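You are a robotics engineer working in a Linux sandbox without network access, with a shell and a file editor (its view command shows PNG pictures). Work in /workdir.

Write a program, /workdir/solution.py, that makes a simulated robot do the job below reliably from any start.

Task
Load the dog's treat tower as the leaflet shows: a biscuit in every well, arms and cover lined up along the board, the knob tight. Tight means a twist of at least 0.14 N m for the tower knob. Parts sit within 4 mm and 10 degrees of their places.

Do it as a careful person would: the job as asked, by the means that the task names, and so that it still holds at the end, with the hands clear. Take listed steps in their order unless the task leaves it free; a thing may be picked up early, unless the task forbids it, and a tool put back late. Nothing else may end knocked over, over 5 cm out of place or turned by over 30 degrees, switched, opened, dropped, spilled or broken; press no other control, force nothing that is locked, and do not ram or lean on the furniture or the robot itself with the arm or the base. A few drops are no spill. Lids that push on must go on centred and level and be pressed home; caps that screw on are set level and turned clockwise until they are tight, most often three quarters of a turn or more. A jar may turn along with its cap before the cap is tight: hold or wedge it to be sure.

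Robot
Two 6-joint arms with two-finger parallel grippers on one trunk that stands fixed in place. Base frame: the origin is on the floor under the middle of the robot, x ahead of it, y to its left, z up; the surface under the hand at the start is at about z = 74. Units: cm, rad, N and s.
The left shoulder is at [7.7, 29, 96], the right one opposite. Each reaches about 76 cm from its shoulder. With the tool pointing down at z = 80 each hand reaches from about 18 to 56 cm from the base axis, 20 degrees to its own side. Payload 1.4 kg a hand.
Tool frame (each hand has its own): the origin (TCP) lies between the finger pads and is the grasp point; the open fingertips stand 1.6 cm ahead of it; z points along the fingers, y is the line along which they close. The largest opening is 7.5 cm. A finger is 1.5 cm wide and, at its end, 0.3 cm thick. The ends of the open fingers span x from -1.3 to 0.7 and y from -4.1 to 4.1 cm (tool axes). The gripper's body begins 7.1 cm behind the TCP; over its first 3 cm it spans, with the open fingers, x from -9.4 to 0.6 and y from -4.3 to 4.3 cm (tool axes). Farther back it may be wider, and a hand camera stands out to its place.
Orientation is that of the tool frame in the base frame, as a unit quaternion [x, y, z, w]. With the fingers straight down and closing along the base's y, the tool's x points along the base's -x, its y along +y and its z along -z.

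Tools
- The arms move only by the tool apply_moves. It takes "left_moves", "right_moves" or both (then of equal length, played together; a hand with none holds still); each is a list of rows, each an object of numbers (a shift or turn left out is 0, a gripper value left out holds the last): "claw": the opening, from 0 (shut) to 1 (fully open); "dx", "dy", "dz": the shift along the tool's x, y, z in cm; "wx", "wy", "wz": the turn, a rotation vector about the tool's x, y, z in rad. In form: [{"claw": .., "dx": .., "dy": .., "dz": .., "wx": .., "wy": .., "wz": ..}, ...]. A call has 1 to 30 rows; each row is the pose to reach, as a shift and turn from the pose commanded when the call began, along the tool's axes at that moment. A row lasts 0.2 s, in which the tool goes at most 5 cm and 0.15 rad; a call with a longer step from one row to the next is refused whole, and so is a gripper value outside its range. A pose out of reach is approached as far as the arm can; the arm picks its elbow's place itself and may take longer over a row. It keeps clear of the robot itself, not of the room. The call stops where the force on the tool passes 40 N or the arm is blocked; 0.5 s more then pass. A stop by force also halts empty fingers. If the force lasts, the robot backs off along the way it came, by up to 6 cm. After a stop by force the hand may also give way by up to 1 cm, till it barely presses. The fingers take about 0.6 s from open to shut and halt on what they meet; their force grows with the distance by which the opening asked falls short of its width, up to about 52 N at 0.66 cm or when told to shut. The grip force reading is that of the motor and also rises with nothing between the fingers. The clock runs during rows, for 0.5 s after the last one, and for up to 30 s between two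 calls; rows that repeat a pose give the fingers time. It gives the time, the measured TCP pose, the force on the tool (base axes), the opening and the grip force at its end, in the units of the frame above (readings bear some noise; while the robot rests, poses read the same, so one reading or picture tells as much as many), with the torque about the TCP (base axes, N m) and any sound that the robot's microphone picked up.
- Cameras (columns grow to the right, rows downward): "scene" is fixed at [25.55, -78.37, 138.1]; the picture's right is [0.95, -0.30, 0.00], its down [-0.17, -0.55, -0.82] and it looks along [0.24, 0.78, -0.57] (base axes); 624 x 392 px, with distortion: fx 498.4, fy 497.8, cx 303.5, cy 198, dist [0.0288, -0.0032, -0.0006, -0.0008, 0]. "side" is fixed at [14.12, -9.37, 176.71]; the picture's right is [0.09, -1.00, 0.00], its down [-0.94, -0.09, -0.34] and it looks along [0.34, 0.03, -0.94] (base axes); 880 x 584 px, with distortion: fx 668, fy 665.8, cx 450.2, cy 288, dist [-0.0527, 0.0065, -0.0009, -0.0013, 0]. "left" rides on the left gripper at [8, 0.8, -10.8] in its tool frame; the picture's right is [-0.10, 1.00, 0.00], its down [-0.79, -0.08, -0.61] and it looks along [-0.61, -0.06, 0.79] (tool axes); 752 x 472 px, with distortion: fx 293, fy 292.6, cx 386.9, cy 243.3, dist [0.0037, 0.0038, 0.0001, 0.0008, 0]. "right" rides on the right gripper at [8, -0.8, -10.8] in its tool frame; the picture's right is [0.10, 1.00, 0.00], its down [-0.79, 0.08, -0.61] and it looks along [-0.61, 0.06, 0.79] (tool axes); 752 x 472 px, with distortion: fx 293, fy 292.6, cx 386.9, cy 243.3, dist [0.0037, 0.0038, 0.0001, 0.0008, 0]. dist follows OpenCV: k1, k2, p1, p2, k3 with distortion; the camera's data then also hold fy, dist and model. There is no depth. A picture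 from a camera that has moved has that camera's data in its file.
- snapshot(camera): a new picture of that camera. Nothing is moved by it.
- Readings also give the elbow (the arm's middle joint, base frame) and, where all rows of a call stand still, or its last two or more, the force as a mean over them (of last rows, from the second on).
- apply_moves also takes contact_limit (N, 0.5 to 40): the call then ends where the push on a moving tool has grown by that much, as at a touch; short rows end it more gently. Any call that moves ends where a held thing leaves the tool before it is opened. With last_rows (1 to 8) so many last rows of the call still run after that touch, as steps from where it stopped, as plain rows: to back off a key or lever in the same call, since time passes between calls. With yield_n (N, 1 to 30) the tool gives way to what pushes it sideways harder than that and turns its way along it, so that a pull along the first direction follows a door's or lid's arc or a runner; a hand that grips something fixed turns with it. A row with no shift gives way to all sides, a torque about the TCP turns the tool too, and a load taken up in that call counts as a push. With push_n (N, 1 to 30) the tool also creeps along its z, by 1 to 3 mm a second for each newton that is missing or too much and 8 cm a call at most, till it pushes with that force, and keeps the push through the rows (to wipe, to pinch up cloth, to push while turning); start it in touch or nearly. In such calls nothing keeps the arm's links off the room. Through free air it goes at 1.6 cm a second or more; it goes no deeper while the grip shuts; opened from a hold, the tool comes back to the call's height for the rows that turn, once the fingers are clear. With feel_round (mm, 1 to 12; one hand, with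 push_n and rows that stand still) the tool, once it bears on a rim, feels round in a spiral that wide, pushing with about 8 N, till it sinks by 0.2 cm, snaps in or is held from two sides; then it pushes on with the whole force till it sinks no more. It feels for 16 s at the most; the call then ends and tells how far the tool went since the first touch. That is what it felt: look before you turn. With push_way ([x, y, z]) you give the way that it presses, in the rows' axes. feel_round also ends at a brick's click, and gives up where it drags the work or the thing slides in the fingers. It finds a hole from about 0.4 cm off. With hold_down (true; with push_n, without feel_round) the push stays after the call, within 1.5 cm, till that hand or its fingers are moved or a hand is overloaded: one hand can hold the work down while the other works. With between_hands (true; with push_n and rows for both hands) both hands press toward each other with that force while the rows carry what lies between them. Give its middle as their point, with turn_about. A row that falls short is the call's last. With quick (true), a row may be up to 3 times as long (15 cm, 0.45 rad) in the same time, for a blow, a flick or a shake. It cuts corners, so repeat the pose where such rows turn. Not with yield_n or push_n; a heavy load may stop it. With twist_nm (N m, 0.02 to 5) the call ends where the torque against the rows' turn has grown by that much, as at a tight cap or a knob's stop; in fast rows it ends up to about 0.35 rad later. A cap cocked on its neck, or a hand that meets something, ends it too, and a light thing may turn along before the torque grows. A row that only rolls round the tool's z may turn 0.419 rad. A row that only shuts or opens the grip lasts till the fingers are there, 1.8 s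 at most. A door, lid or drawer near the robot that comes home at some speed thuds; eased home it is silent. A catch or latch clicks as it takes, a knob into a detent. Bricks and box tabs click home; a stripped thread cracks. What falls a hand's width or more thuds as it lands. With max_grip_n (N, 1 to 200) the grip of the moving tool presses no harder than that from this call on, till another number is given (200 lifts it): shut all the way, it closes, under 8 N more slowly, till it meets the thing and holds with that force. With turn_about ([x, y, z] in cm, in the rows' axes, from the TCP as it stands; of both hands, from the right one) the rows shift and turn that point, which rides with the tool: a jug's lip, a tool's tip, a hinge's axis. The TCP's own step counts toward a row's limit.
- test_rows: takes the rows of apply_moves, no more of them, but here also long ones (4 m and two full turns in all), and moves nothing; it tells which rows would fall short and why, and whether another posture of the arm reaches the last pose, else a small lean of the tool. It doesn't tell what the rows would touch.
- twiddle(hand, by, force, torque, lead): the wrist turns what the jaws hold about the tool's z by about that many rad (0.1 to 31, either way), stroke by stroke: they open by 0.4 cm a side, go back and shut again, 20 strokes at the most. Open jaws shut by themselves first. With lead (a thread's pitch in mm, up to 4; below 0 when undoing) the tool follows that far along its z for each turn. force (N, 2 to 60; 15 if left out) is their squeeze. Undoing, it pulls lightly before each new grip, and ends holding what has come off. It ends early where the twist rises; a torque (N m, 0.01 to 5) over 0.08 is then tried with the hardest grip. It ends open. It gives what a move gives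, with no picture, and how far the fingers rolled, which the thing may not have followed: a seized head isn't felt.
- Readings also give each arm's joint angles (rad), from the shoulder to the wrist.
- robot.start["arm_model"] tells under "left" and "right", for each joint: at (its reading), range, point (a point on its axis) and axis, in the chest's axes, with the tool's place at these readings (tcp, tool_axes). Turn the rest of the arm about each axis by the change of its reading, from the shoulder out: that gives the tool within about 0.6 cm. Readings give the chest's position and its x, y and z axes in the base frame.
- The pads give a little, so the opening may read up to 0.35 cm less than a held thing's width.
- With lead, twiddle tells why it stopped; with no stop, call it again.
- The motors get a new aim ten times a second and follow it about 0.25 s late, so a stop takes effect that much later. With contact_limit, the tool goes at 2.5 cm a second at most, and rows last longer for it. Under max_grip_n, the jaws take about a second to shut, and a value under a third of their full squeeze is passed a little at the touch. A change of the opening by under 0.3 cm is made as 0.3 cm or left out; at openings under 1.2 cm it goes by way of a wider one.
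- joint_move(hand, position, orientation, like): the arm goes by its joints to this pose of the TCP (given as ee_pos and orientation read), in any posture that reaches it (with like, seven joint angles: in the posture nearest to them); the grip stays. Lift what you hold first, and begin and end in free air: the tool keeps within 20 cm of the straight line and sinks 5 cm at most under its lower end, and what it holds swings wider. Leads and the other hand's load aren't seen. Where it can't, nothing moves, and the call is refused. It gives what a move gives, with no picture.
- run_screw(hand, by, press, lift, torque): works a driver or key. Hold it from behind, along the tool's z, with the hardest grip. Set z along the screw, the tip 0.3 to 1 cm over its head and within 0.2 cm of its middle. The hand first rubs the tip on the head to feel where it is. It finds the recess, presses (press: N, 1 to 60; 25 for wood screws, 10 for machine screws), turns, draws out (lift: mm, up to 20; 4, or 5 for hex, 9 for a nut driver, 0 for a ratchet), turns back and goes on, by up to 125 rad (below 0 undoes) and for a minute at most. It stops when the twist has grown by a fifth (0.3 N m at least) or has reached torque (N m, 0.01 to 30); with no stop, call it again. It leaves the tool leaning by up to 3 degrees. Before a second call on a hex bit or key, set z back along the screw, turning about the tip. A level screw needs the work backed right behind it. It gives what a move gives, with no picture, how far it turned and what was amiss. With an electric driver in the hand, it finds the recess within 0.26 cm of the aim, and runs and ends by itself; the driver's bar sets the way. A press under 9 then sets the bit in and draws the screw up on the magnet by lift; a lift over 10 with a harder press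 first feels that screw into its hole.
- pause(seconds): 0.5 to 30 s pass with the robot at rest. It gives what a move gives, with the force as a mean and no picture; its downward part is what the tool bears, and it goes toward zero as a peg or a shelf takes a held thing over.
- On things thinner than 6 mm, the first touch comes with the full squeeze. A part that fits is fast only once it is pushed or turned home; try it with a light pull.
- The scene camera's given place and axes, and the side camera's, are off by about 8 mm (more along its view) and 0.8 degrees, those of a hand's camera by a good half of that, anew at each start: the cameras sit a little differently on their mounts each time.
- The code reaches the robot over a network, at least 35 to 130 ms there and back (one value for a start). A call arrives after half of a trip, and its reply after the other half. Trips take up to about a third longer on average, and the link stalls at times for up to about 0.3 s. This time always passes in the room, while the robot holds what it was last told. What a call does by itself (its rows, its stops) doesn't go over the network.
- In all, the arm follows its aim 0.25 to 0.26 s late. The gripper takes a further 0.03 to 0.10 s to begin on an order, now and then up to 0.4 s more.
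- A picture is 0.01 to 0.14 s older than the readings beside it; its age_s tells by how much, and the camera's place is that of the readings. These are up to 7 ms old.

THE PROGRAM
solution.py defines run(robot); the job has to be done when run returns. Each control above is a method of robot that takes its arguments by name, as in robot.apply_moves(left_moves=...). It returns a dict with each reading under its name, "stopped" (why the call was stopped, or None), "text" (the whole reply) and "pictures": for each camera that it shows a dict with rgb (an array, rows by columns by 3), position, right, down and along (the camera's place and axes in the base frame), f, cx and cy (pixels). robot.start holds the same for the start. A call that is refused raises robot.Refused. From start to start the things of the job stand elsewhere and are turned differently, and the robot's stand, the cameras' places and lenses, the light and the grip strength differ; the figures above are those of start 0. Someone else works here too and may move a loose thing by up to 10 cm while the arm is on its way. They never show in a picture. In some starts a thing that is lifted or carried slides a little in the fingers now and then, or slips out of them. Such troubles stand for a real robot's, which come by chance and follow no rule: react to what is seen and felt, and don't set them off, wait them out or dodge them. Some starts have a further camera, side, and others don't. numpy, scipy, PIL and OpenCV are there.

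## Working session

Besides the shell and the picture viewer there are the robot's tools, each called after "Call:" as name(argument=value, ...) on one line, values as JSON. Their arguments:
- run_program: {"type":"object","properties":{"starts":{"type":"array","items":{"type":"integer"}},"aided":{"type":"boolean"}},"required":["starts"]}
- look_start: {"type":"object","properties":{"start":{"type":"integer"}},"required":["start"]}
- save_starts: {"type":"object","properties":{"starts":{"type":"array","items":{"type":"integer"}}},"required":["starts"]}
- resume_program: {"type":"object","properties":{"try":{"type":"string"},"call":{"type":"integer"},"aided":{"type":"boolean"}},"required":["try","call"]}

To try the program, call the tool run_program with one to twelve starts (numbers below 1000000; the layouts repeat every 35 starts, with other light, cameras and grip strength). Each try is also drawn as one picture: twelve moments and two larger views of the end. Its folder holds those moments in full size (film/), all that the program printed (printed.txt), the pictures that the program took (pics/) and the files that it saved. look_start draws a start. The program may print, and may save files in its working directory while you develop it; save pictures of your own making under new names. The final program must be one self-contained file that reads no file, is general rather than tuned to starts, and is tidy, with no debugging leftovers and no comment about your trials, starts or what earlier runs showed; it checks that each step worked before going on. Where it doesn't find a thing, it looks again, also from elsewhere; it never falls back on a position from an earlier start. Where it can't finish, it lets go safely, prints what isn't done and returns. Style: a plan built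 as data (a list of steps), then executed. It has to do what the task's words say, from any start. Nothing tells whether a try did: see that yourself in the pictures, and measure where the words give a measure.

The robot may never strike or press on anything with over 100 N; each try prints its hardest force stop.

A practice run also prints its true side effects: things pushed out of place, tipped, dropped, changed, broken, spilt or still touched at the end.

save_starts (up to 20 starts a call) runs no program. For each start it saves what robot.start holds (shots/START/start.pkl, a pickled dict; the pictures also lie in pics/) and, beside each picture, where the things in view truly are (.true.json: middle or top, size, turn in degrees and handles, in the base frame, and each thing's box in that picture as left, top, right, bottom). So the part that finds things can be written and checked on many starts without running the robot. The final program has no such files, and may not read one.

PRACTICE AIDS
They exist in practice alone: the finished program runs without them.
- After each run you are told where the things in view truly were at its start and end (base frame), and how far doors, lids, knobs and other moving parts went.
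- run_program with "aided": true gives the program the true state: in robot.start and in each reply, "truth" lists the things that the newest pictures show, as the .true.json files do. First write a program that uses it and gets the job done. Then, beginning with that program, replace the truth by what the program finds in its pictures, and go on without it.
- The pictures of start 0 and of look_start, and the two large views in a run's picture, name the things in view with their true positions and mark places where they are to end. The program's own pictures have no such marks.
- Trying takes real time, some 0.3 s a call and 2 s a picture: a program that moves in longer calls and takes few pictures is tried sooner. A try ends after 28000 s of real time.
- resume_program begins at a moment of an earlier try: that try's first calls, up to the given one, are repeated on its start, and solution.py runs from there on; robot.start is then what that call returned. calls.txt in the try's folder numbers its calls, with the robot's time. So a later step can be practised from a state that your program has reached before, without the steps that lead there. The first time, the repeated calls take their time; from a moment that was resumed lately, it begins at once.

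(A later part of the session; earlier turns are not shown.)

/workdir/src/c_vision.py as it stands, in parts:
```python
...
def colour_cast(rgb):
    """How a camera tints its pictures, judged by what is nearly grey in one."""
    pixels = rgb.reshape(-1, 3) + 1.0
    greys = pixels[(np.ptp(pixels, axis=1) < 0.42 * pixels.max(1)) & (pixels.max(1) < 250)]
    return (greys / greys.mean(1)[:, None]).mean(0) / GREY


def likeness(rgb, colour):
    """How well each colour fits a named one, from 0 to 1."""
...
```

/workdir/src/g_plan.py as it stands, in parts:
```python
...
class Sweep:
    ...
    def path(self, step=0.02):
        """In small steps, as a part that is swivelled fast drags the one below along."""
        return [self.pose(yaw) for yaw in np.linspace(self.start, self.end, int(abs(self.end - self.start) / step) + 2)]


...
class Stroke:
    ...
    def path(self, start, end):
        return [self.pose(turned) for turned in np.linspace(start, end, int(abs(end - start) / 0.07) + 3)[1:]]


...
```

Call:
run_program(starts=[100,101,102,103,104,105,106,107,108,109,110,111])

```text
start 100: the program ran to its end; ended at 1401 s after 831 calls; force stops 0; side effects: none; picture: runs/068_start100/film.png
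truly, at the start (base frame, cm): treat tower board middle [58.0, -1.3, 80.4], turned 101.0 degrees; blue swivel arm middle [60.0, -22.3, 75.2], turned 3.0 degrees; dog biscuit middle [33.3, 0.0, 74.7], turned -30.0 degrees; dog biscuit middle [42.6, 14.8, 74.7], turned -75.0 degrees; yellow swivel arm middle [57.0, 34.2, 75.2], turned 167.0 degrees; dog biscuit middle [31.5, 20.0, 74.7], turned 28.0 degrees; dog biscuit middle [39.8, -2.3, 74.7], turned 133.0 degrees; green swivel arm middle [64.6, -34.8, 75.2], turned -27.0 degrees; dog biscuit middle [41.6, 6.4, 74.7], turned 9.0 degrees; dog biscuit middle [34.8, -14.5, 74.7], turned 130.0 degrees; white swivel cover middle [58.2, 19.6, 74.7], turned 6.0 degrees; tower knob middle [43.3, -21.0, 75.2], turned 64.0 degrees
truly, at the end (base frame, cm): treat tower board middle [57.7, -1.2, 80.4], turned 99.0 degrees; blue swivel arm middle [57.8, -1.2, 78.4], turned 98.0 degrees; dog biscuit middle [58.6, -8.0, 78.5], turned -69.0 degrees; dog biscuit middle [58.6, -7.8, 83.4], turned -103.0 degrees; yellow swivel arm middle [57.7, -1.1, 80.8], turned 99.0 degrees; dog biscuit middle [56.6, 5.7, 80.9], turned 38.0 degrees; dog biscuit middle [58.8, -7.8, 80.9], turned 124.0 degrees; green swivel arm middle [57.7, -1.2, 83.2], turned 99.0 degrees; dog biscuit middle [56.6, 5.7, 83.4], turned -61.0 degrees; dog biscuit middle [56.8, 5.6, 78.5], turned 179.0 degrees; white swivel cover middle [57.7, -1.2, 85.1], turned -80.0 degrees; tower knob middle [57.7, -1.2, 87.1], turned 78.0 degrees; scrap tray middle [53.0, -52.2, 75.1], turned -90.0 degrees; thumb nut middle [53.5, -70.0, 86.0], turned -90.0 degrees; stove fan head middle [51.7, -70.0, 83.0], turned -90.0 degrees
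The treat tower is loaded.

start 101: the program ran to its end; ended at 1333 s after 787 calls; force stops 0; side effects: none; picture: runs/068_start101/film.png
truly, at the start (base frame, cm): treat tower board middle [55.8, 3.7, 80.4], turned -111.0 degrees; blue swivel arm middle [37.3, -21.7, 75.2], turned -173.0 degrees; dog biscuit middle [50.0, 25.0, 74.7], turned 4.0 degrees; dog biscuit middle [36.7, 16.1, 74.7], turned 101.0 degrees; yellow swivel arm middle [72.6, 38.2, 75.2], turned 130.0 degrees; dog biscuit middle [29.8, -2.5, 74.7], turned -158.0 degrees; dog biscuit middle [33.5, 30.2, 74.7], turned -158.0 degrees; green swivel arm middle [44.0, -32.7, 75.2], turned 173.0 degrees; dog biscuit middle [43.9, 25.3, 74.7], turned 155.0 degrees; dog biscuit middle [55.6, -19.0, 74.7], turned 99.0 degrees; white swivel cover middle [49.8, 41.2, 74.7], turned 75.0 degrees; tower knob middle [36.4, -4.7, 75.2], turned -62.0 degrees
truly, at the end (base frame, cm): treat tower board middle [55.7, 3.7, 80.4], turned -111.0 degrees; blue swivel arm middle [55.7, 3.7, 78.4], turned -111.0 degrees; dog biscuit middle [58.0, 9.9, 83.4], turned -68.0 degrees; dog biscuit middle [58.1, 10.2, 78.5], turned 30.0 degrees; yellow swivel arm middle [55.6, 3.7, 80.8], turned 69.0 degrees; dog biscuit middle [53.0, -2.7, 83.4], turned -96.0 degrees; dog biscuit middle [58.1, 10.0, 80.9], turned 84.0 degrees; green swivel arm middle [55.7, 3.7, 83.2], turned -111.0 degrees; dog biscuit middle [53.0, -2.6, 80.9], turned 113.0 degrees; dog biscuit middle [53.0, -2.8, 78.5], turned 169.0 degrees; white swivel cover middle [55.6, 3.7, 85.1], turned -110.0 degrees; tower knob middle [55.7, 3.7, 87.1], turned -144.0 degrees; scrap tray middle [48.0, -47.2, 75.1], turned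 -90.0 degrees; thumb nut middle [48.5, -65.0, 86.0], turned -90.0 degrees; stove fan head middle [46.7, -65.0, 83.0], turned -90.0 degrees; new module middle [48.5, -65.0, 80.5], turned -90.0 degrees
The treat tower is loaded.

start 102: the program ran to its end; ended at 1488 s after 887 calls; force stops 0; side effects: none; picture: runs/068_start102/film.png
truly, at the start (base frame, cm): treat tower board middle [55.9, -16.0, 80.4], turned -90.0 degrees; blue swivel arm middle [61.1, -38.5, 75.2], turned -8.0 degrees; dog biscuit middle [47.8, 11.8, 74.7], turned 45.0 degrees; dog biscuit middle [30.5, -29.9, 74.7], turned 142.0 degrees; yellow swivel arm middle [48.9, 24.0, 75.2], turned 168.0 degrees; dog biscuit middle [32.9, -20.3, 74.7], turned 5.0 degrees; dog biscuit middle [44.7, -40.2, 74.7], turned -146.0 degrees; green swivel arm middle [47.7, -52.0, 75.2], turned 27.0 degrees; dog biscuit middle [38.6, -7.3, 74.7], turned -122.0 degrees; dog biscuit middle [39.0, -35.2, 74.7], turned -71.0 degrees; white swivel cover middle [57.7, 4.7, 74.7], turned 2.0 degrees; tower knob middle [38.7, -18.2, 75.2], turned 2.0 degrees
truly, at the end (base frame, cm): treat tower board middle [55.9, -16.0, 80.4], turned -90.0 degrees; blue swivel arm middle [55.8, -16.0, 78.4], turned 88.0 degrees; dog biscuit middle [56.0, -9.3, 78.5], turned -11.0 degrees; dog biscuit middle [55.9, -9.2, 80.9], turned -173.0 degrees; yellow swivel arm middle [55.8, -16.0, 80.8], turned 88.0 degrees; dog biscuit middle [55.8, -9.3, 83.4], turned 35.0 degrees; dog biscuit middle [55.8, -22.9, 83.4], turned -117.0 degrees; green swivel arm middle [55.8, -16.1, 83.2], turned 89.0 degrees; dog biscuit middle [55.6, -23.1, 80.9], turned 74.0 degrees; white swivel cover middle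 [55.8, -16.1, 85.1], turned 89.0 degrees; tower knob middle [55.9, -16.0, 87.1], turned 10.0 degrees; scrap tray middle [48.0, -67.2, 75.1], turned -90.0 degrees
yellow arm onto the post: stopped in row 6 (left hand): the held thing left the tool; the commanded pose is now the measured one
second biscuit into the yellow arm: the biscuit has been moved
The treat tower is loaded.

start 103: the program ran to its end; ended at 1345 s after 798 calls; force stops 0; side effects: none; picture: runs/068_start103/film.png
truly, at the start (base frame, cm): treat tower board middle [59.5, -6.3, 80.4], turned -94.0 degrees; blue swivel arm middle [60.8, -26.7, 75.2], turned -2.0 degrees; dog biscuit middle [40.8, 15.3, 74.7], turned 77.0 degrees; dog biscuit middle [53.2, 22.1, 74.7], turned -40.0 degrees; yellow swivel arm middle [60.3, 33.5, 75.2], turned -12.0 degrees; dog biscuit middle [45.6, -30.5, 74.7], turned 34.0 degrees; dog biscuit middle [39.5, -1.5, 74.7], turned 11.0 degrees; green swivel arm middle [63.3, -36.1, 75.2], turned 175.0 degrees; dog biscuit middle [44.9, -23.7, 74.7], turned 124.0 degrees; dog biscuit middle [40.6, -8.2, 74.7], turned 112.0 degrees; white swivel cover middle [56.9, 13.0, 74.7], turned 0.0 degrees; tower knob middle [31.1, -22.6, 75.2], turned -127.0 degrees
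truly, at the end (base frame, cm): treat tower board middle [59.6, -6.3, 80.4], turned -95.0 degrees; blue swivel arm middle [59.6, -6.3, 78.4], turned 84.0 degrees; dog biscuit middle [60.1, 0.6, 78.5], turned -85.0 degrees; yellow swivel arm middle [59.5, -6.3, 80.8], turned -94.0 degrees; dog biscuit middle [60.0, 0.7, 80.9], turned -12.0 degrees; green swivel arm middle [59.6, -6.3, 83.2], turned -95.0 degrees; dog biscuit middle [58.9, -13.1, 83.4], turned 65.0 degrees; white swivel cover middle [59.5, -6.3, 85.1], turned -93.0 degrees; tower knob middle [59.6, -6.3, 87.1], turned -176.0 degrees; scrap tray middle [53.0, -57.2, 75.1], turned -90.0 degrees
second biscuit into the green arm: the biscuit has been moved
The treat tower is loaded.

start 104: the program ran to its end; ended at 1609 s after 931 calls; force stops 0; side effects: none; picture: runs/068_start104/film.png
truly, at the start (base frame, cm): treat tower board middle [62.1, 5.7, 80.4], turned -81.0 degrees; blue swivel arm middle [59.3, -15.9, 75.2], turned -2.0 degrees; dog biscuit middle [45.8, 6.6, 74.7], turned -172.0 degrees; dog biscuit middle [40.8, 30.9, 74.7], turned 96.0 degrees; yellow swivel arm middle [69.3, 41.5, 75.2], turned 30.0 degrees; dog biscuit middle [47.5, -5.9, 74.7], turned -55.0 degrees; dog biscuit middle [37.7, -5.7, 74.7], turned 136.0 degrees; green swivel arm middle [66.2, -30.6, 75.2], turned 22.0 degrees; dog biscuit middle [43.9, 17.2, 74.7], turned -12.0 degrees; dog biscuit middle [50.9, -23.4, 74.7], turned -39.0 degrees; white swivel cover middle [56.5, 26.8, 74.7], turned 0.0 degrees; tower knob middle [36.4, -17.6, 75.2], turned -162.0 degrees
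truly, at the end (base frame, cm): treat tower board middle [62.1, 5.7, 80.4], turned -81.0 degrees; blue swivel arm middle [62.1, 5.6, 78.4], turned 100.0 degrees; dog biscuit middle [63.3, -1.2, 80.9], turned -153.0 degrees; dog biscuit middle [60.9, 12.1, 78.5], turned 35.0 degrees; yellow swivel arm middle [62.1, 5.7, 80.8], turned -80.0 degrees; dog biscuit middle [60.8, 12.4, 80.9], turned -113.0 degrees; dog biscuit middle [63.0, -1.2, 83.4], turned 155.0 degrees; green swivel arm middle [62.1, 5.7, 83.2], turned 99.0 degrees; white swivel cover middle [62.1, 5.7, 85.1], turned -80.0 degrees; tower knob middle [62.1, 5.7, 87.1], turned 157.0 degrees; scrap tray middle [53.0, -47.2, 75.1], turned -90.0 degrees; thumb nut middle [53.5, -65.0, 86.0], turned -90.0 degrees; stove fan head middle [51.7, -65.0, 83.0], turned -90.0 degrees; new module middle [53.5, -65.0, 80.5], turned -90.0 degrees; stove fan foot middle [53.5, -65.0, 80.1], turned -90.0 degrees
knob tight: the parts had turned with the knob
The treat tower is loaded.

start 105: the program ran to its end; ended at 1527 s after 885 calls; force stops 0; side effects: none; picture: runs/068_start105/film.png
truly, at the start (base frame, cm): treat tower board middle [62.0, -0.9, 80.4], turned -79.0 degrees; blue swivel arm middle [57.8, -21.2, 75.2], turned -3.0 degrees; dog biscuit middle [32.5, 5.8, 74.7], turned -61.0 degrees; dog biscuit middle [43.8, 10.2, 74.7], turned 168.0 degrees; yellow swivel arm middle [62.5, 29.1, 75.2], turned 2.0 degrees; dog biscuit middle [32.8, -4.4, 74.7], turned 62.0 degrees; dog biscuit middle [45.0, 3.1, 74.7], turned 107.0 degrees; green swivel arm middle [68.6, -33.4, 75.2], turned 166.0 degrees; dog biscuit middle [41.6, -15.1, 74.7], turned 24.0 degrees; dog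 biscuit middle [40.5, -6.5, 74.7], turned 153.0 degrees; white swivel cover middle [60.9, 20.9, 74.7], turned 1.0 degrees; tower knob middle [31.0, -13.3, 75.2], turned -70.0 degrees
truly, at the end (base frame, cm): treat tower board middle [62.1, -1.0, 80.4], turned -79.0 degrees; blue swivel arm middle [62.1, -1.0, 78.4], turned 101.0 degrees; dog biscuit middle [63.3, -7.8, 78.5], turned -96.0 degrees; dog biscuit middle [60.6, 5.7, 80.9], turned 119.0 degrees; yellow swivel arm middle [62.0, -1.0, 80.8], turned -79.0 degrees; dog biscuit middle [60.8, 5.7, 83.4], turned 159.0 degrees; dog biscuit middle [63.4, -7.5, 80.9], turned 118.0 degrees; green swivel arm middle [62.0, -1.0, 83.2], turned -79.0 degrees; dog biscuit middle [60.8, 5.5, 78.5], turned 104.0 degrees; white swivel cover middle [62.1, -1.0, 85.1], turned -79.0 degrees; tower knob middle [62.1, -1.0, 87.1], turned -128.0 degrees; scrap tray middle [53.0, -52.2, 75.1], turned -90.0 degrees; thumb nut middle [53.5, -70.0, 86.0], turned -90.0 degrees; stove fan head middle [51.7, -70.0, 83.0], turned -90.0 degrees
The treat tower is loaded.

start 106: the program ran to its end; ended at 1524 s after 856 calls; force stops 0; side effects: none; picture: runs/068_start106/film.png
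truly, at the start (base frame, cm): treat tower board middle [57.0, 5.7, 80.4], turned -84.0 degrees; blue swivel arm middle [52.8, -14.4, 75.2], turned -2.0 degrees; dog biscuit middle [53.0, 45.4, 74.7], turned -179.0 degrees; dog biscuit middle [32.5, 4.3, 74.7], turned 160.0 degrees; yellow swivel arm middle [55.0, 35.5, 75.2], turned 0.0 degrees; dog biscuit middle [42.0, 24.9, 74.7], turned 59.0 degrees; dog biscuit middle [31.3, -12.1, 74.7], turned -57.0 degrees; green swivel arm middle [57.3, -30.9, 75.2], turned 23.0 degrees; dog biscuit middle [24.8, 16.5, 74.7], turned -38.0 degrees; dog biscuit middle [38.0, 17.2, 74.7], turned -43.0 degrees; white swivel cover middle [56.0, 25.9, 74.7], turned -4.0 degrees; tower knob middle [36.3, -5.3, 75.2], turned 54.0 degrees
truly, at the end (base frame, cm): treat tower board middle [57.0, 5.7, 80.4], turned -84.0 degrees; blue swivel arm middle [57.0, 5.7, 78.4], turned 97.0 degrees; dog biscuit middle [57.6, -1.1, 83.4], turned 135.0 degrees; dog biscuit middle [56.3, 12.4, 80.9], turned -163.0 degrees; yellow swivel arm middle [57.0, 5.7, 80.8], turned -83.0 degrees; dog biscuit middle [56.3, 12.7, 78.5], turned -25.0 degrees; dog biscuit middle [57.6, -1.1, 78.5], turned -96.0 degrees; green swivel arm middle [57.0, 5.7, 83.2], turned 97.0 degrees; dog biscuit middle [57.8, -1.0, 80.9], turned -148.0 degrees; dog biscuit middle [56.3, 12.5, 83.4], turned -117.0 degrees; white swivel cover middle [57.0, 5.7, 85.1], turned -83.0 degrees; tower knob middle [57.0, 5.7, 87.1], turned -22.0 degrees; scrap tray middle [48.0, -47.2, 75.1], turned -90.0 degrees; thumb nut middle [48.5, -65.0, 86.0], turned -90.0 degrees; stove fan head middle [46.7, -65.0, 83.0], turned -90.0 degrees; new module middle [48.5, -65.0, 80.5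], turned -90.0 degrees
knob tight: the parts had turned with the knob
The treat tower is loaded.

start 107: the program ran to its end; ended at 1566 s after 955 calls; force stops 0; side effects: none; picture: runs/068_start107/film.png
truly, at the start (base frame, cm): treat tower board middle [59.6, -14.7, 80.4], turned 89.0 degrees; blue swivel arm middle [56.3, -36.1, 75.2], turned -9.0 degrees; dog biscuit middle [35.3, -2.2, 74.7], turned -146.0 degrees; dog biscuit middle [37.6, -8.0, 74.7], turned 109.0 degrees; yellow swivel arm middle [68.7, 20.4, 75.2], turned 10.0 degrees; dog biscuit middle [42.7, -35.2, 74.7], turned 23.0 degrees; dog biscuit middle [44.8, -12.5, 74.7], turned 173.0 degrees; green swivel arm middle [43.6, -48.9, 75.2], turned 178.0 degrees; dog biscuit middle [42.7, -27.9, 74.7], turned -142.0 degrees; dog biscuit middle [41.4, 14.5, 74.7], turned -58.0 degrees; white swivel cover middle [56.8, 8.4, 74.7], turned -15.0 degrees; tower knob middle [70.1, -40.1, 75.2], turned -5.0 degrees
truly, at the end (base frame, cm): treat tower board middle [59.6, -14.8, 80.4], turned 89.0 degrees; blue swivel arm middle [59.6, -14.8, 78.4], turned 89.0 degrees; dog biscuit middle [59.5, -21.6, 78.5], turned 165.0 degrees; dog biscuit middle [59.5, -21.8, 80.9], turned 58.0 degrees; yellow swivel arm middle [59.6, -14.8, 80.8], turned 89.0 degrees; dog biscuit middle [59.2, -21.5, 83.4], turned 3.0 degrees; dog biscuit middle [60.0, -8.0, 83.4], turned 140.0 degrees; green swivel arm middle [59.6, -14.7, 83.2], turned -92.0 degrees; dog biscuit middle [59.8, -7.9, 78.5], turned 106.0 degrees; dog biscuit middle [59.6, -8.0, 80.9], turned -145.0 degrees; white swivel cover middle [59.6, -14.8, 85.1], turned 88.0 degrees; tower knob middle [59.6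, -14.8, 87.1], turned 67.0 degrees; scrap tray middle [48.0, -67.2, 75.1], turned -90.0 degrees
blue arm onto the post: the blue arm has been moved
The treat tower is loaded.

start 108: the program ran to its end; ended at 1499 s after 899 calls; force stops 0; side effects: none; picture: runs/068_start108/film.png
truly, at the start (base frame, cm): treat tower board middle [58.5, -4.3, 80.4], turned -100.0 degrees; blue swivel arm middle [58.3, -25.0, 75.2], turned 2.0 degrees; dog biscuit middle [76.2, 22.8, 74.7], turned -18.0 degrees; dog biscuit middle [41.1, 5.9, 74.7], turned 98.0 degrees; yellow swivel arm middle [36.4, 19.2, 75.2], turned 115.0 degrees; dog biscuit middle [42.7, -26.5, 74.7], turned -14.0 degrees; dog biscuit middle [38.5, -2.4, 74.7], turned -179.0 degrees; green swivel arm middle [63.8, -40.3, 75.2], turned 13.0 degrees; dog biscuit middle [26.2, -19.0, 74.7], turned -179.0 degrees; dog biscuit middle [38.7, -11.6, 74.7], turned -149.0 degrees; white swivel cover middle [59.8, 17.9, 74.7], turned 2.0 degrees; tower knob middle [41.4, -19.9, 75.2], turned -97.0 degrees
truly, at the end (base frame, cm): treat tower board middle [58.5, -4.3, 80.4], turned -100.0 degrees; blue swivel arm middle [58.6, -4.3, 78.4], turned 81.0 degrees; dog biscuit middle [57.3, -11.0, 83.4], turned -14.0 degrees; dog biscuit middle [57.6, -11.2, 80.9], turned 62.0 degrees; yellow swivel arm middle [58.6, -4.3, 80.8], turned 81.0 degrees; dog biscuit middle [57.4, -11.3, 78.5], turned -24.0 degrees; dog biscuit middle [59.8, 2.4, 83.4], turned 141.0 degrees; green swivel arm middle [58.6, -4.3, 83.2], turned 80.0 degrees; dog biscuit middle [59.7, 2.5, 78.5], turned -119.0 degrees; dog biscuit middle [59.7, 2.3, 80.9], turned -171.0 degrees; white swivel cover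 middle [58.5, -4.2, 85.1], turned -102.0 degrees; tower knob middle [58.5, -4.3, 87.1], turned -121.0 degrees; scrap tray middle [48.0, -57.2, 75.1], turned -90.0 degrees
first biscuit into the blue arm: the biscuit isn't where it was
second biscuit into the green arm: the fingers don't get around the biscuit
The treat tower is loaded.

start 109: the program ran to its end; ended at 1442 s after 824 calls; force stops 0; side effects: none; picture: runs/068_start109/film.png
truly, at the start (base frame, cm): treat tower board middle [55.4, -1.2, 80.4], turned -89.0 degrees; blue swivel arm middle [56.9, -22.4, 75.2], turned -10.0 degrees; dog biscuit middle [32.4, 7.3, 74.7], turned 15.0 degrees; dog biscuit middle [35.7, 0.0, 74.7], turned -93.0 degrees; yellow swivel arm middle [48.8, 36.0, 75.2], turned -18.0 degrees; dog biscuit middle [38.7, 25.3, 74.7], turned 174.0 degrees; dog biscuit middle [29.8, 13.1, 74.7], turned 17.0 degrees; green swivel arm middle [54.7, -37.0, 75.2], turned 153.0 degrees; dog biscuit middle [39.6, -17.5, 74.7], turned 169.0 degrees; dog biscuit middle [30.5, -0.4, 74.7], turned -12.0 degrees; white swivel cover middle [54.3, 22.9, 74.7], turned 6.0 degrees; tower knob middle [40.9, -6.7, 75.2], turned -24.0 degrees; scrap tray middle [48.0, -52.2, 75.1], turned -90.0 degrees; thumb nut middle [48.5, -70.0, 86.0], turned -90.0 degrees; stove fan head middle [46.7, -70.0, 83.0], turned -90.0 degrees; stove fan foot middle [48.5, -70.0, 80.1], turned -90.0 degrees
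truly, at the end (base frame, cm): treat tower board middle [55.4, -1.2, 80.4], turned -89.0 degrees; blue swivel arm middle [55.4, -1.2, 78.4], turned 93.0 degrees; dog biscuit middle [55.7, -7.9, 80.9], turned -48.0 degrees; dog biscuit middle [55.7, -8.1, 78.5], turned -91.0 degrees; yellow swivel arm middle [55.4, -1.2, 80.8], turned -87.0 degrees; dog biscuit middle [55.1, 5.4, 78.5], turned 88.0 degrees; dog biscuit middle [55.7, -7.9, 83.4], turned -71.0 degrees; green swivel arm middle [55.4, -1.2, 83.2], turned -88.0 degrees; dog biscuit middle [55.2, 5.6, 83.4], turned -178.0 degrees; dog biscuit middle [55.0, 5.7, 80.9], turned 46.0 degrees; white swivel cover middle [55.4, -1.2, 85.1], turned -87.0 degrees; tower knob middle [55.4, -1.2, 87.1], turned -87.0 degrees; scrap tray middle [48.0, -52.2, 75.1], turned -90.0 degrees; thumb nut middle [48.5, -70.0, 86.0], turned -90.0 degrees; stove fan head middle [46.7, -70.0, 83.0], turned -90.0 degrees; stove fan foot middle [48.5, -70.0, 80.1], turned -90.0 degrees
The treat tower is loaded.

start 110: the program ran to its end; ended at 1590 s after 916 calls; force stops 0; side effects: none; picture: runs/068_start110/film.png
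truly, at the start (base frame, cm): treat tower board middle [55.5, -7.0, 80.4], turned -85.0 degrees; blue swivel arm middle [53.1, -27.5, 75.2], turned 7.0 degrees; dog biscuit middle [51.8, 33.5, 74.7], turned 168.0 degrees; dog biscuit middle [68.8, 13.7, 74.7], turned 98.0 degrees; yellow swivel arm middle [32.5, 24.4, 75.2], turned -18.0 degrees; dog biscuit middle [35.4, -20.1, 74.7], turned 140.0 degrees; dog biscuit middle [39.8, -14.4, 74.7], turned -27.0 degrees; green swivel arm middle [53.9, -37.0, 75.2], turned 2.0 degrees; dog biscuit middle [29.2, 3.0, 74.7], turned 71.0 degrees; dog biscuit middle [39.2, -32.7, 74.7], turned 48.0 degrees; white swivel cover middle [54.1, 14.6, 74.7], turned 4.0 degrees; tower knob middle [39.4, -8.0, 75.2], turned 107.0 degrees
truly, at the end (base frame, cm): treat tower board middle [55.5, -7.1, 80.4], turned -86.0 degrees; blue swivel arm middle [55.5, -7.1, 78.4], turned 93.0 degrees; dog biscuit middle [55.2, -0.1, 78.5], turned 88.0 degrees; dog biscuit middle [55.1, -0.2, 80.9], turned 52.0 degrees; yellow swivel arm middle [55.5, -7.1, 80.8], turned -86.0 degrees; dog biscuit middle [55.8, -13.8, 80.9], turned 124.0 degrees; dog biscuit middle [55.5, -13.9, 78.5], turned -27.0 degrees; green swivel arm middle [55.5, -7.1, 83.2], turned 95.0 degrees; dog biscuit middle [55.1, -0.4, 83.4], turned 127.0 degrees; dog biscuit middle [56.2, -13.9, 83.4], turned 4.0 degrees; white swivel cover middle [55.5, -7.1, 85.1], turned -84.0 degrees; tower knob middle [55.5, -7.1, 87.1], turned 50.0 degrees; scrap tray middle [48.0, -57.2, 75.1], turned -90.0 degrees; thumb nut middle [48.5, -75.0, 86.0], turned -90.0 degrees
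The treat tower is loaded.

start 111: the program ran to its end; ended at 1436 s after 848 calls; force stops 0; side effects: none; picture: runs/068_start111/film.png
truly, at the start (base frame, cm): treat tower board middle [61.2, 8.8, 80.4], turned 91.0 degrees; blue swivel arm middle [64.2, -11.5, 75.2], turned -5.0 degrees; dog biscuit middle [32.8, 9.7, 74.7], turned -15.0 degrees; dog biscuit middle [45.9, -4.4, 74.7], turned 167.0 degrees; yellow swivel arm middle [59.2, 40.9, 75.2], turned -35.0 degrees; dog biscuit middle [44.8, 19.6, 74.7], turned 157.0 degrees; dog biscuit middle [44.7, 1.9, 74.7], turned -58.0 degrees; green swivel arm middle [66.4, -27.0, 75.2], turned 76.0 degrees; dog biscuit middle [45.1, 12.2, 74.7], turned 28.0 degrees; dog biscuit middle [40.7, -9.8, 74.7], turned 75.0 degrees; white swivel cover middle [37.6, 29.2, 74.7], turned 90.0 degrees; tower knob middle [51.7, -21.8, 75.2], turned -107.0 degrees; thumb nut middle [53.5, -60.0, 86.0], turned -90.0 degrees; stove fan head middle [51.7, -60.0, 83.0], turned -90.0 degrees; scrap tray middle [53.0, -42.2, 75.1], turned -90.0 degrees; stove fan foot middle [53.5, -60.0, 80.1], turned -90.0 degrees
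truly, at the end (base frame, cm): treat tower board middle [61.2, 8.9, 80.4], turned 91.0 degrees; blue swivel arm middle [61.3, 8.8, 78.4], turned 90.0 degrees; dog biscuit middle [61.3, 15.6, 78.5], turned 31.0 degrees; dog biscuit middle [61.7, 1.9, 80.9], turned -150.0 degrees; yellow swivel arm middle [61.3, 8.8, 80.8], turned -88.0 degrees; dog biscuit middle [61.0, 2.1, 78.5], turned -113.0 degrees; dog biscuit middle [61.0, 15.6, 83.4], turned -3.0 degrees; green swivel arm middle [61.2, 8.9, 83.2], turned 92.0 degrees; dog biscuit middle [61.7, 2.1, 83.4], turned 94.0 degrees; dog biscuit middle [61.0, 15.7, 80.9], turned 136.0 degrees; white swivel cover middle [61.2, 8.9, 85.1], turned -86.0 degrees; tower knob middle [61.2, 8.9, 87.1], turned -168.0 degrees; scrap tray middle [53.0, -42.2, 75.1], turned -90.0 degrees; thumb nut middle [53.5, -60.0, 86.0], turned -90.0 degrees; stove fan head middle [51.7, -60.0, 83.0], turned -90.0 degrees; new module middle [53.5, -60.0, 80.5], turned -90.0 degrees
blue arm onto the post: stopped in row 8 (right hand): the held thing left the tool; the commanded pose is now the measured one
The treat tower is loaded.
```

```bash
cd /workdir && ls runs/068_start108/ runs/068_start108/film; ls runs/068_start108/pics | wc -l; ls runs/068_start108/pics | head -5; cat runs/068_start108/printed.txt; grep -n joint_move runs/068_start108/calls.txt
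```

```text
runs/068_start108/:
calls.txt
film
film.png
pics
printed.txt
solution.py

runs/068_start108/film:
00_0s.png
01_61s.png
02_97s.png
03_183s.png
04_260s.png
05_363s.png
06_509s.png
07_697s.png
08_907s.png
09_1119s.png
10_1308s.png
11_1499s.png
302
000_left.json
000_left.png
000_right.json
000_right.png
000_scene.json
first biscuit into the blue arm: the biscuit isn't where it was
second biscuit into the green arm: the fingers don't get around the biscuit
The treat tower is loaded.
2:2 2.3 s joint_move
5:5 7.4 s joint_move
88:88 165.3 s joint_move
134:134 246.4 s joint_move
336:336 571.9 s joint_move
421:421 712.3 s joint_move
```

View /workdir/runs/068_start103/film.png

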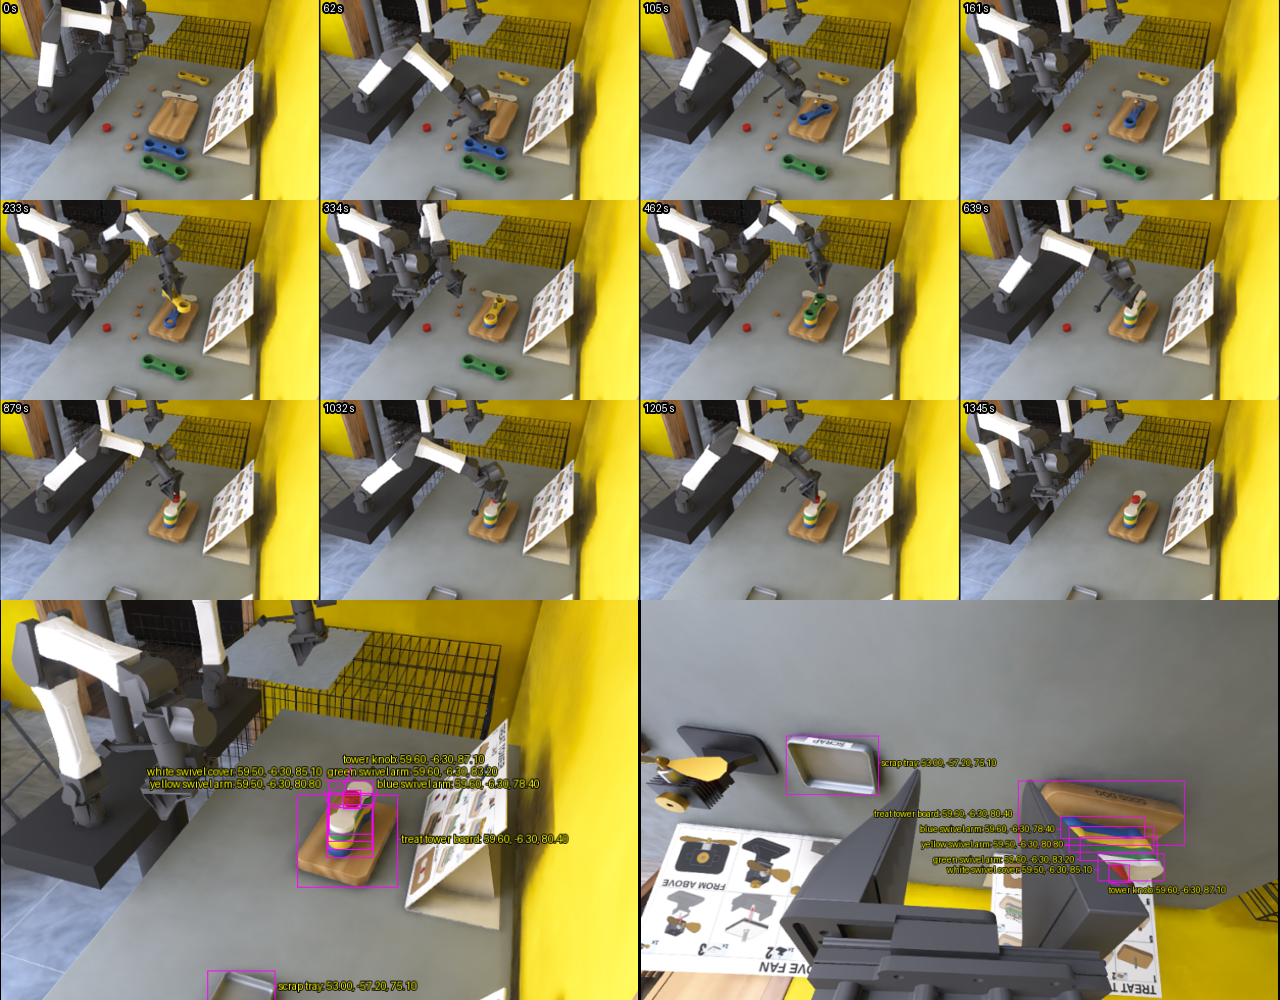

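```bash
cd /workdir/dev && cat > wells.py <<'E'
# for each run and arm colour: the hand picture that best shows both wells filled
import sys,glob,cv2,numpy as np
sys.path.insert(0,'/workdir'); import solution as s
rows=[]
for run in sys.argv[1:]:
    fs=sorted(f for f in glob.glob('/workdir/runs/%s/pics/*.png'%run) if 'left' in f or 'right' in f)
    best={}
    cast={h:s.colour_cast(cv2.imread('/workdir/runs/%s/pics/000_%s.png'%(run,h))[...,::-1]) for h in('left','right')}
    for f in fs[12:]:
        im=cv2.imread(f); rgb=cv2.GaussianBlur((im[...,::-1]/(255*cast['left' if 'left' in f else 'right'])).astype(np.float32),(0,0),1)
        b=s.likeness(rgb,'biscuit')>0.4
        for c in('blue','yellow','green'):
            m=cv2.morphologyEx((s.likeness(rgb,c)>0.4).astype(np.uint8),cv2.MORPH_CLOSE,np.ones((3,3)))
            n,lab,st,cen=cv2.connectedComponentsWithStats(m)
            if n<2: continue
            k=1+st[1:,4].argmax(); hull=np.zeros_like(m); cs=cv2.findContours((lab==k).astype(np.uint8),cv2.RETR_EXTERNAL,1)[0]; cv2.drawContours(hull,cs,-1,1,-1)
            n2,l2,s2,c2=cv2.connectedComponentsWithStats((hull&b&(1-m)).astype(np.uint8))
            o=np.argsort(-s2[1:,4])+1
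            if len(o)>1:
                far=[j for j in o[1:] if np.linalg.norm(c2[j]-c2[o[0]])>70]
                if far and s2[far[0],4]>best.get(c,(0,))[0]: best[c]=(s2[far[0],4],im,(c2[far[0]]+c2[o[0]])/2,f)
    row=[]
    for c in('blue','yellow','green'):
        if c in best:
            _,im,ce,f=best[c]; t=cv2.getRectSubPix(im,(400,200),tuple(map(float,ce))); cv2.putText(t,run[-3:]+' '+f.split('/')[-1],(3,14),0,0.5,(255,255,255),1)
        else: t=np.zeros((200,400,3),np.uint8)
        row.append(t)
    rows.append(np.hstack(row))
cv2.imwrite('a.png',np.vstack(rows))
E
python3 wells.py 068_start102 068_start103 068_start104 068_start105; cd ../runs/068_start108; awk '$4=="snapshot"{n++} $1>=322 && $1<=345 {print $0, n}' calls.txt; ls pics | sed -n 1,14p | tr '\n' ' '
```

```text
322 554.1 s apply_moves 85
323 555.1 s apply_moves 85
324 555.9 s apply_moves 85
325 556.8 s apply_moves 85
326 556.9 s snapshot 86
327 560.1 s apply_moves 86
328 560.2 s snapshot 87
329 561.6 s apply_moves 87
330 563.0 s apply_moves 87
331 564.4 s apply_moves 87
332 565.7 s apply_moves 87
333 567.1 s apply_moves 87
334 568.5 s apply_moves 87
335 571.1 s apply_moves 87
336 571.9 s joint_move 87
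337 576.7 s apply_moves 87
338 576.8 s snapshot 88
339 579.0 s apply_moves 88
340 579.0 s snapshot 89
341 581.4 s apply_moves 89
342 581.5 s snapshot 90
343 584.6 s apply_moves 90
344 584.6 s snapshot 91
345 587.4 s apply_moves 91
000_left.json 000_left.png 000_right.json 000_right.png 000_scene.json 000_scene.png 000_side.json 000_side.png 008_left.json 008_left.png 011_left.json 011_left.png 013_left.json 013_left.png 
```

View /workdir/dev/a.png

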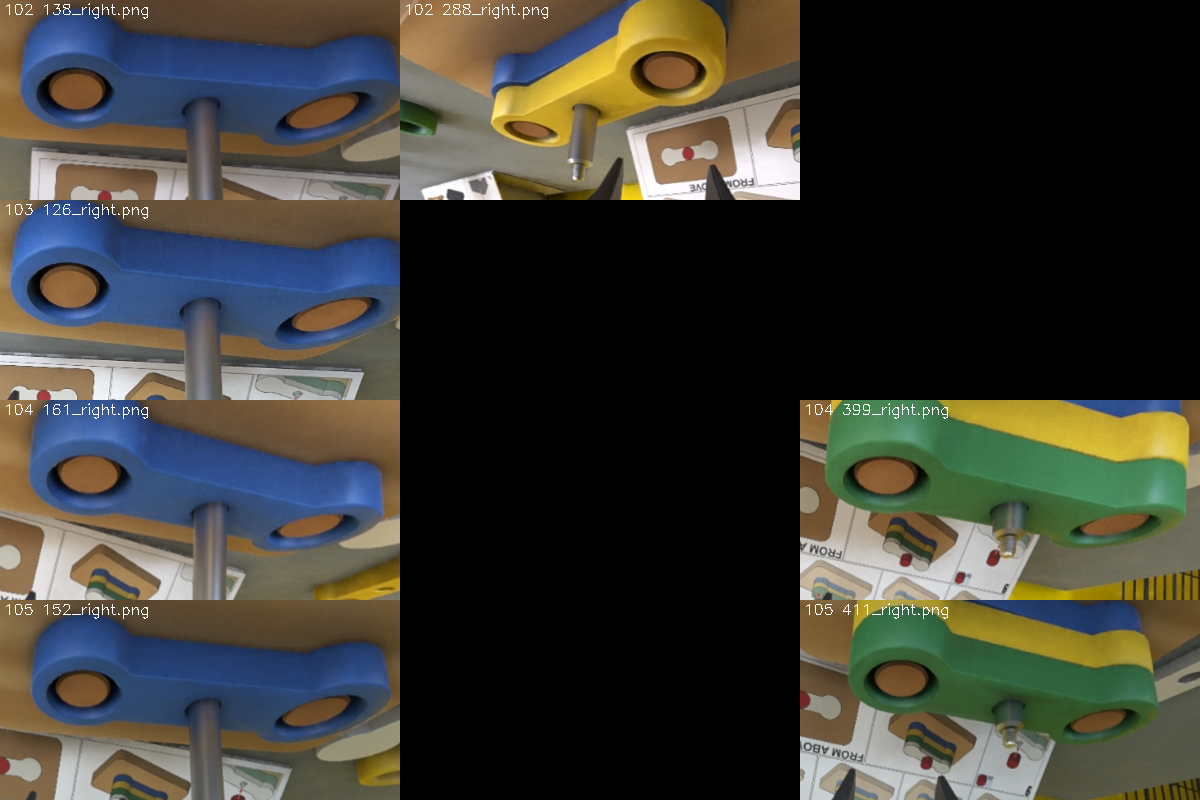

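```bash
cd /workdir/runs && awk '$4=="snapshot" && ($2>310 && $2<345 || $2>480 && $2<560){printf "%s(%s) ",$1,$2}' 068_start103/calls.txt; python3 - <<'E'
import cv2,glob,numpy as np
def g(run,n): 
    f=glob.glob('/workdir/runs/%s/pics/%03d_*.png'%(run,n))[0]; im=cv2.resize(cv2.imread(f),(564,354)); cv2.putText(im,run[-3:]+' '+f.split('/')[-1],(3,14),0,0.5,(255,255,255),1); return im
L=[l.split() for l in open('068_start103/calls.txt')]
sn=[(int(l[0]),float(l[1])) for l in L if l[-1]=='snapshot']
y=[n for n,t in sn if t<334][-1]
cv2.imwrite('/workdir/dev/a.png',np.vstack([np.hstack([g('068_start108',326),g('068_start108',328)]),np.hstack([g('068_start108',338),g('068_start103',y)])]))
E
```

```text
175(315.7) 177(317.2) 180(320.1) 186(335.4) 188(337.9) 282(490.6) 290(508.9) 292(511.4) 298(522.9) 300(525.0) 304(529.7) 307(532.6) 312(545.1) 314(547.6) 321(559.3) Traceback (most recent call last):
  File "<stdin>", line 7, in <module>
  File "<stdin>", line 3, in g
IndexError: list index out of range
```

View /workdir/dev/a.png

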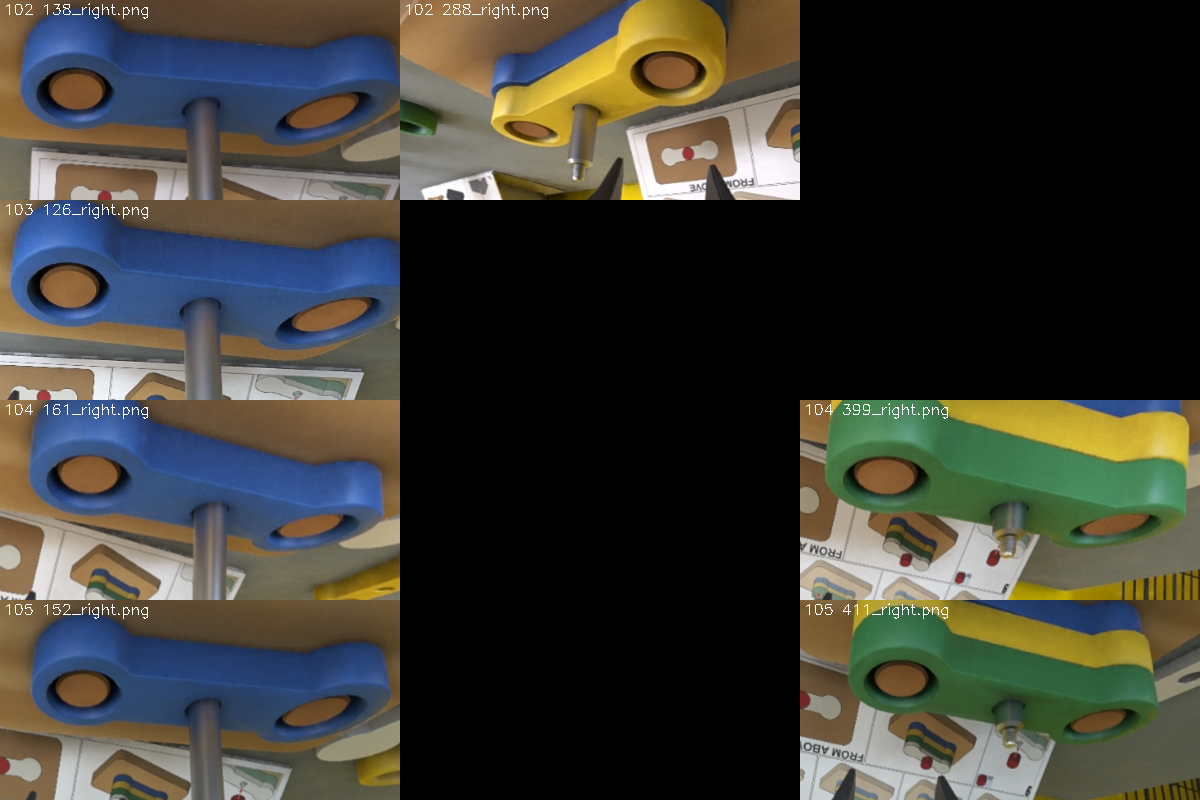

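```bash
cd /workdir/dev && cat > pic.py <<'E'
# pic.py RUN:CALL ... : montage of the pictures taken at these calls
import cv2,glob,sys,numpy as np
def g(run,n):
    d='/workdir/runs/'+run
    sn=[int(l.split()[0]) for l in open(d+'/calls.txt') if l.split()[-1]=='snapshot']
    fs=sorted((f for f in glob.glob(d+'/pics/*.png') if '/000_' not in f),key=lambda f:int(f.split('/')[-1].split('_')[0]))
    assert len(fs)==len(sn),(len(fs),len(sn))
    i=int(np.argmin(np.abs(np.array(sn)-n))); im=cv2.resize(cv2.imread(fs[i]),(564,354)); cv2.putText(im,'%s call %d %s'%(run[-3:],sn[i],fs[i].split('_')[-1]),(3,14),0,0.5,(255,255,255),1); return im
ims=[g(a.split(':')[0],int(a.split(':')[1])) for a in sys.argv[1:]]
ims+=[ims[0]*0]*(len(ims)%2)
cv2.imwrite('/workdir/dev/a.png',np.vstack([np.hstack(ims[i:i+2]) for i in range(0,len(ims),2)]))
E
python3 pic.py 068_start108:326 068_start108:328 068_start108:338 068_start108:344 068_start103:180 068_start103:307
```

```text
(no output)
```

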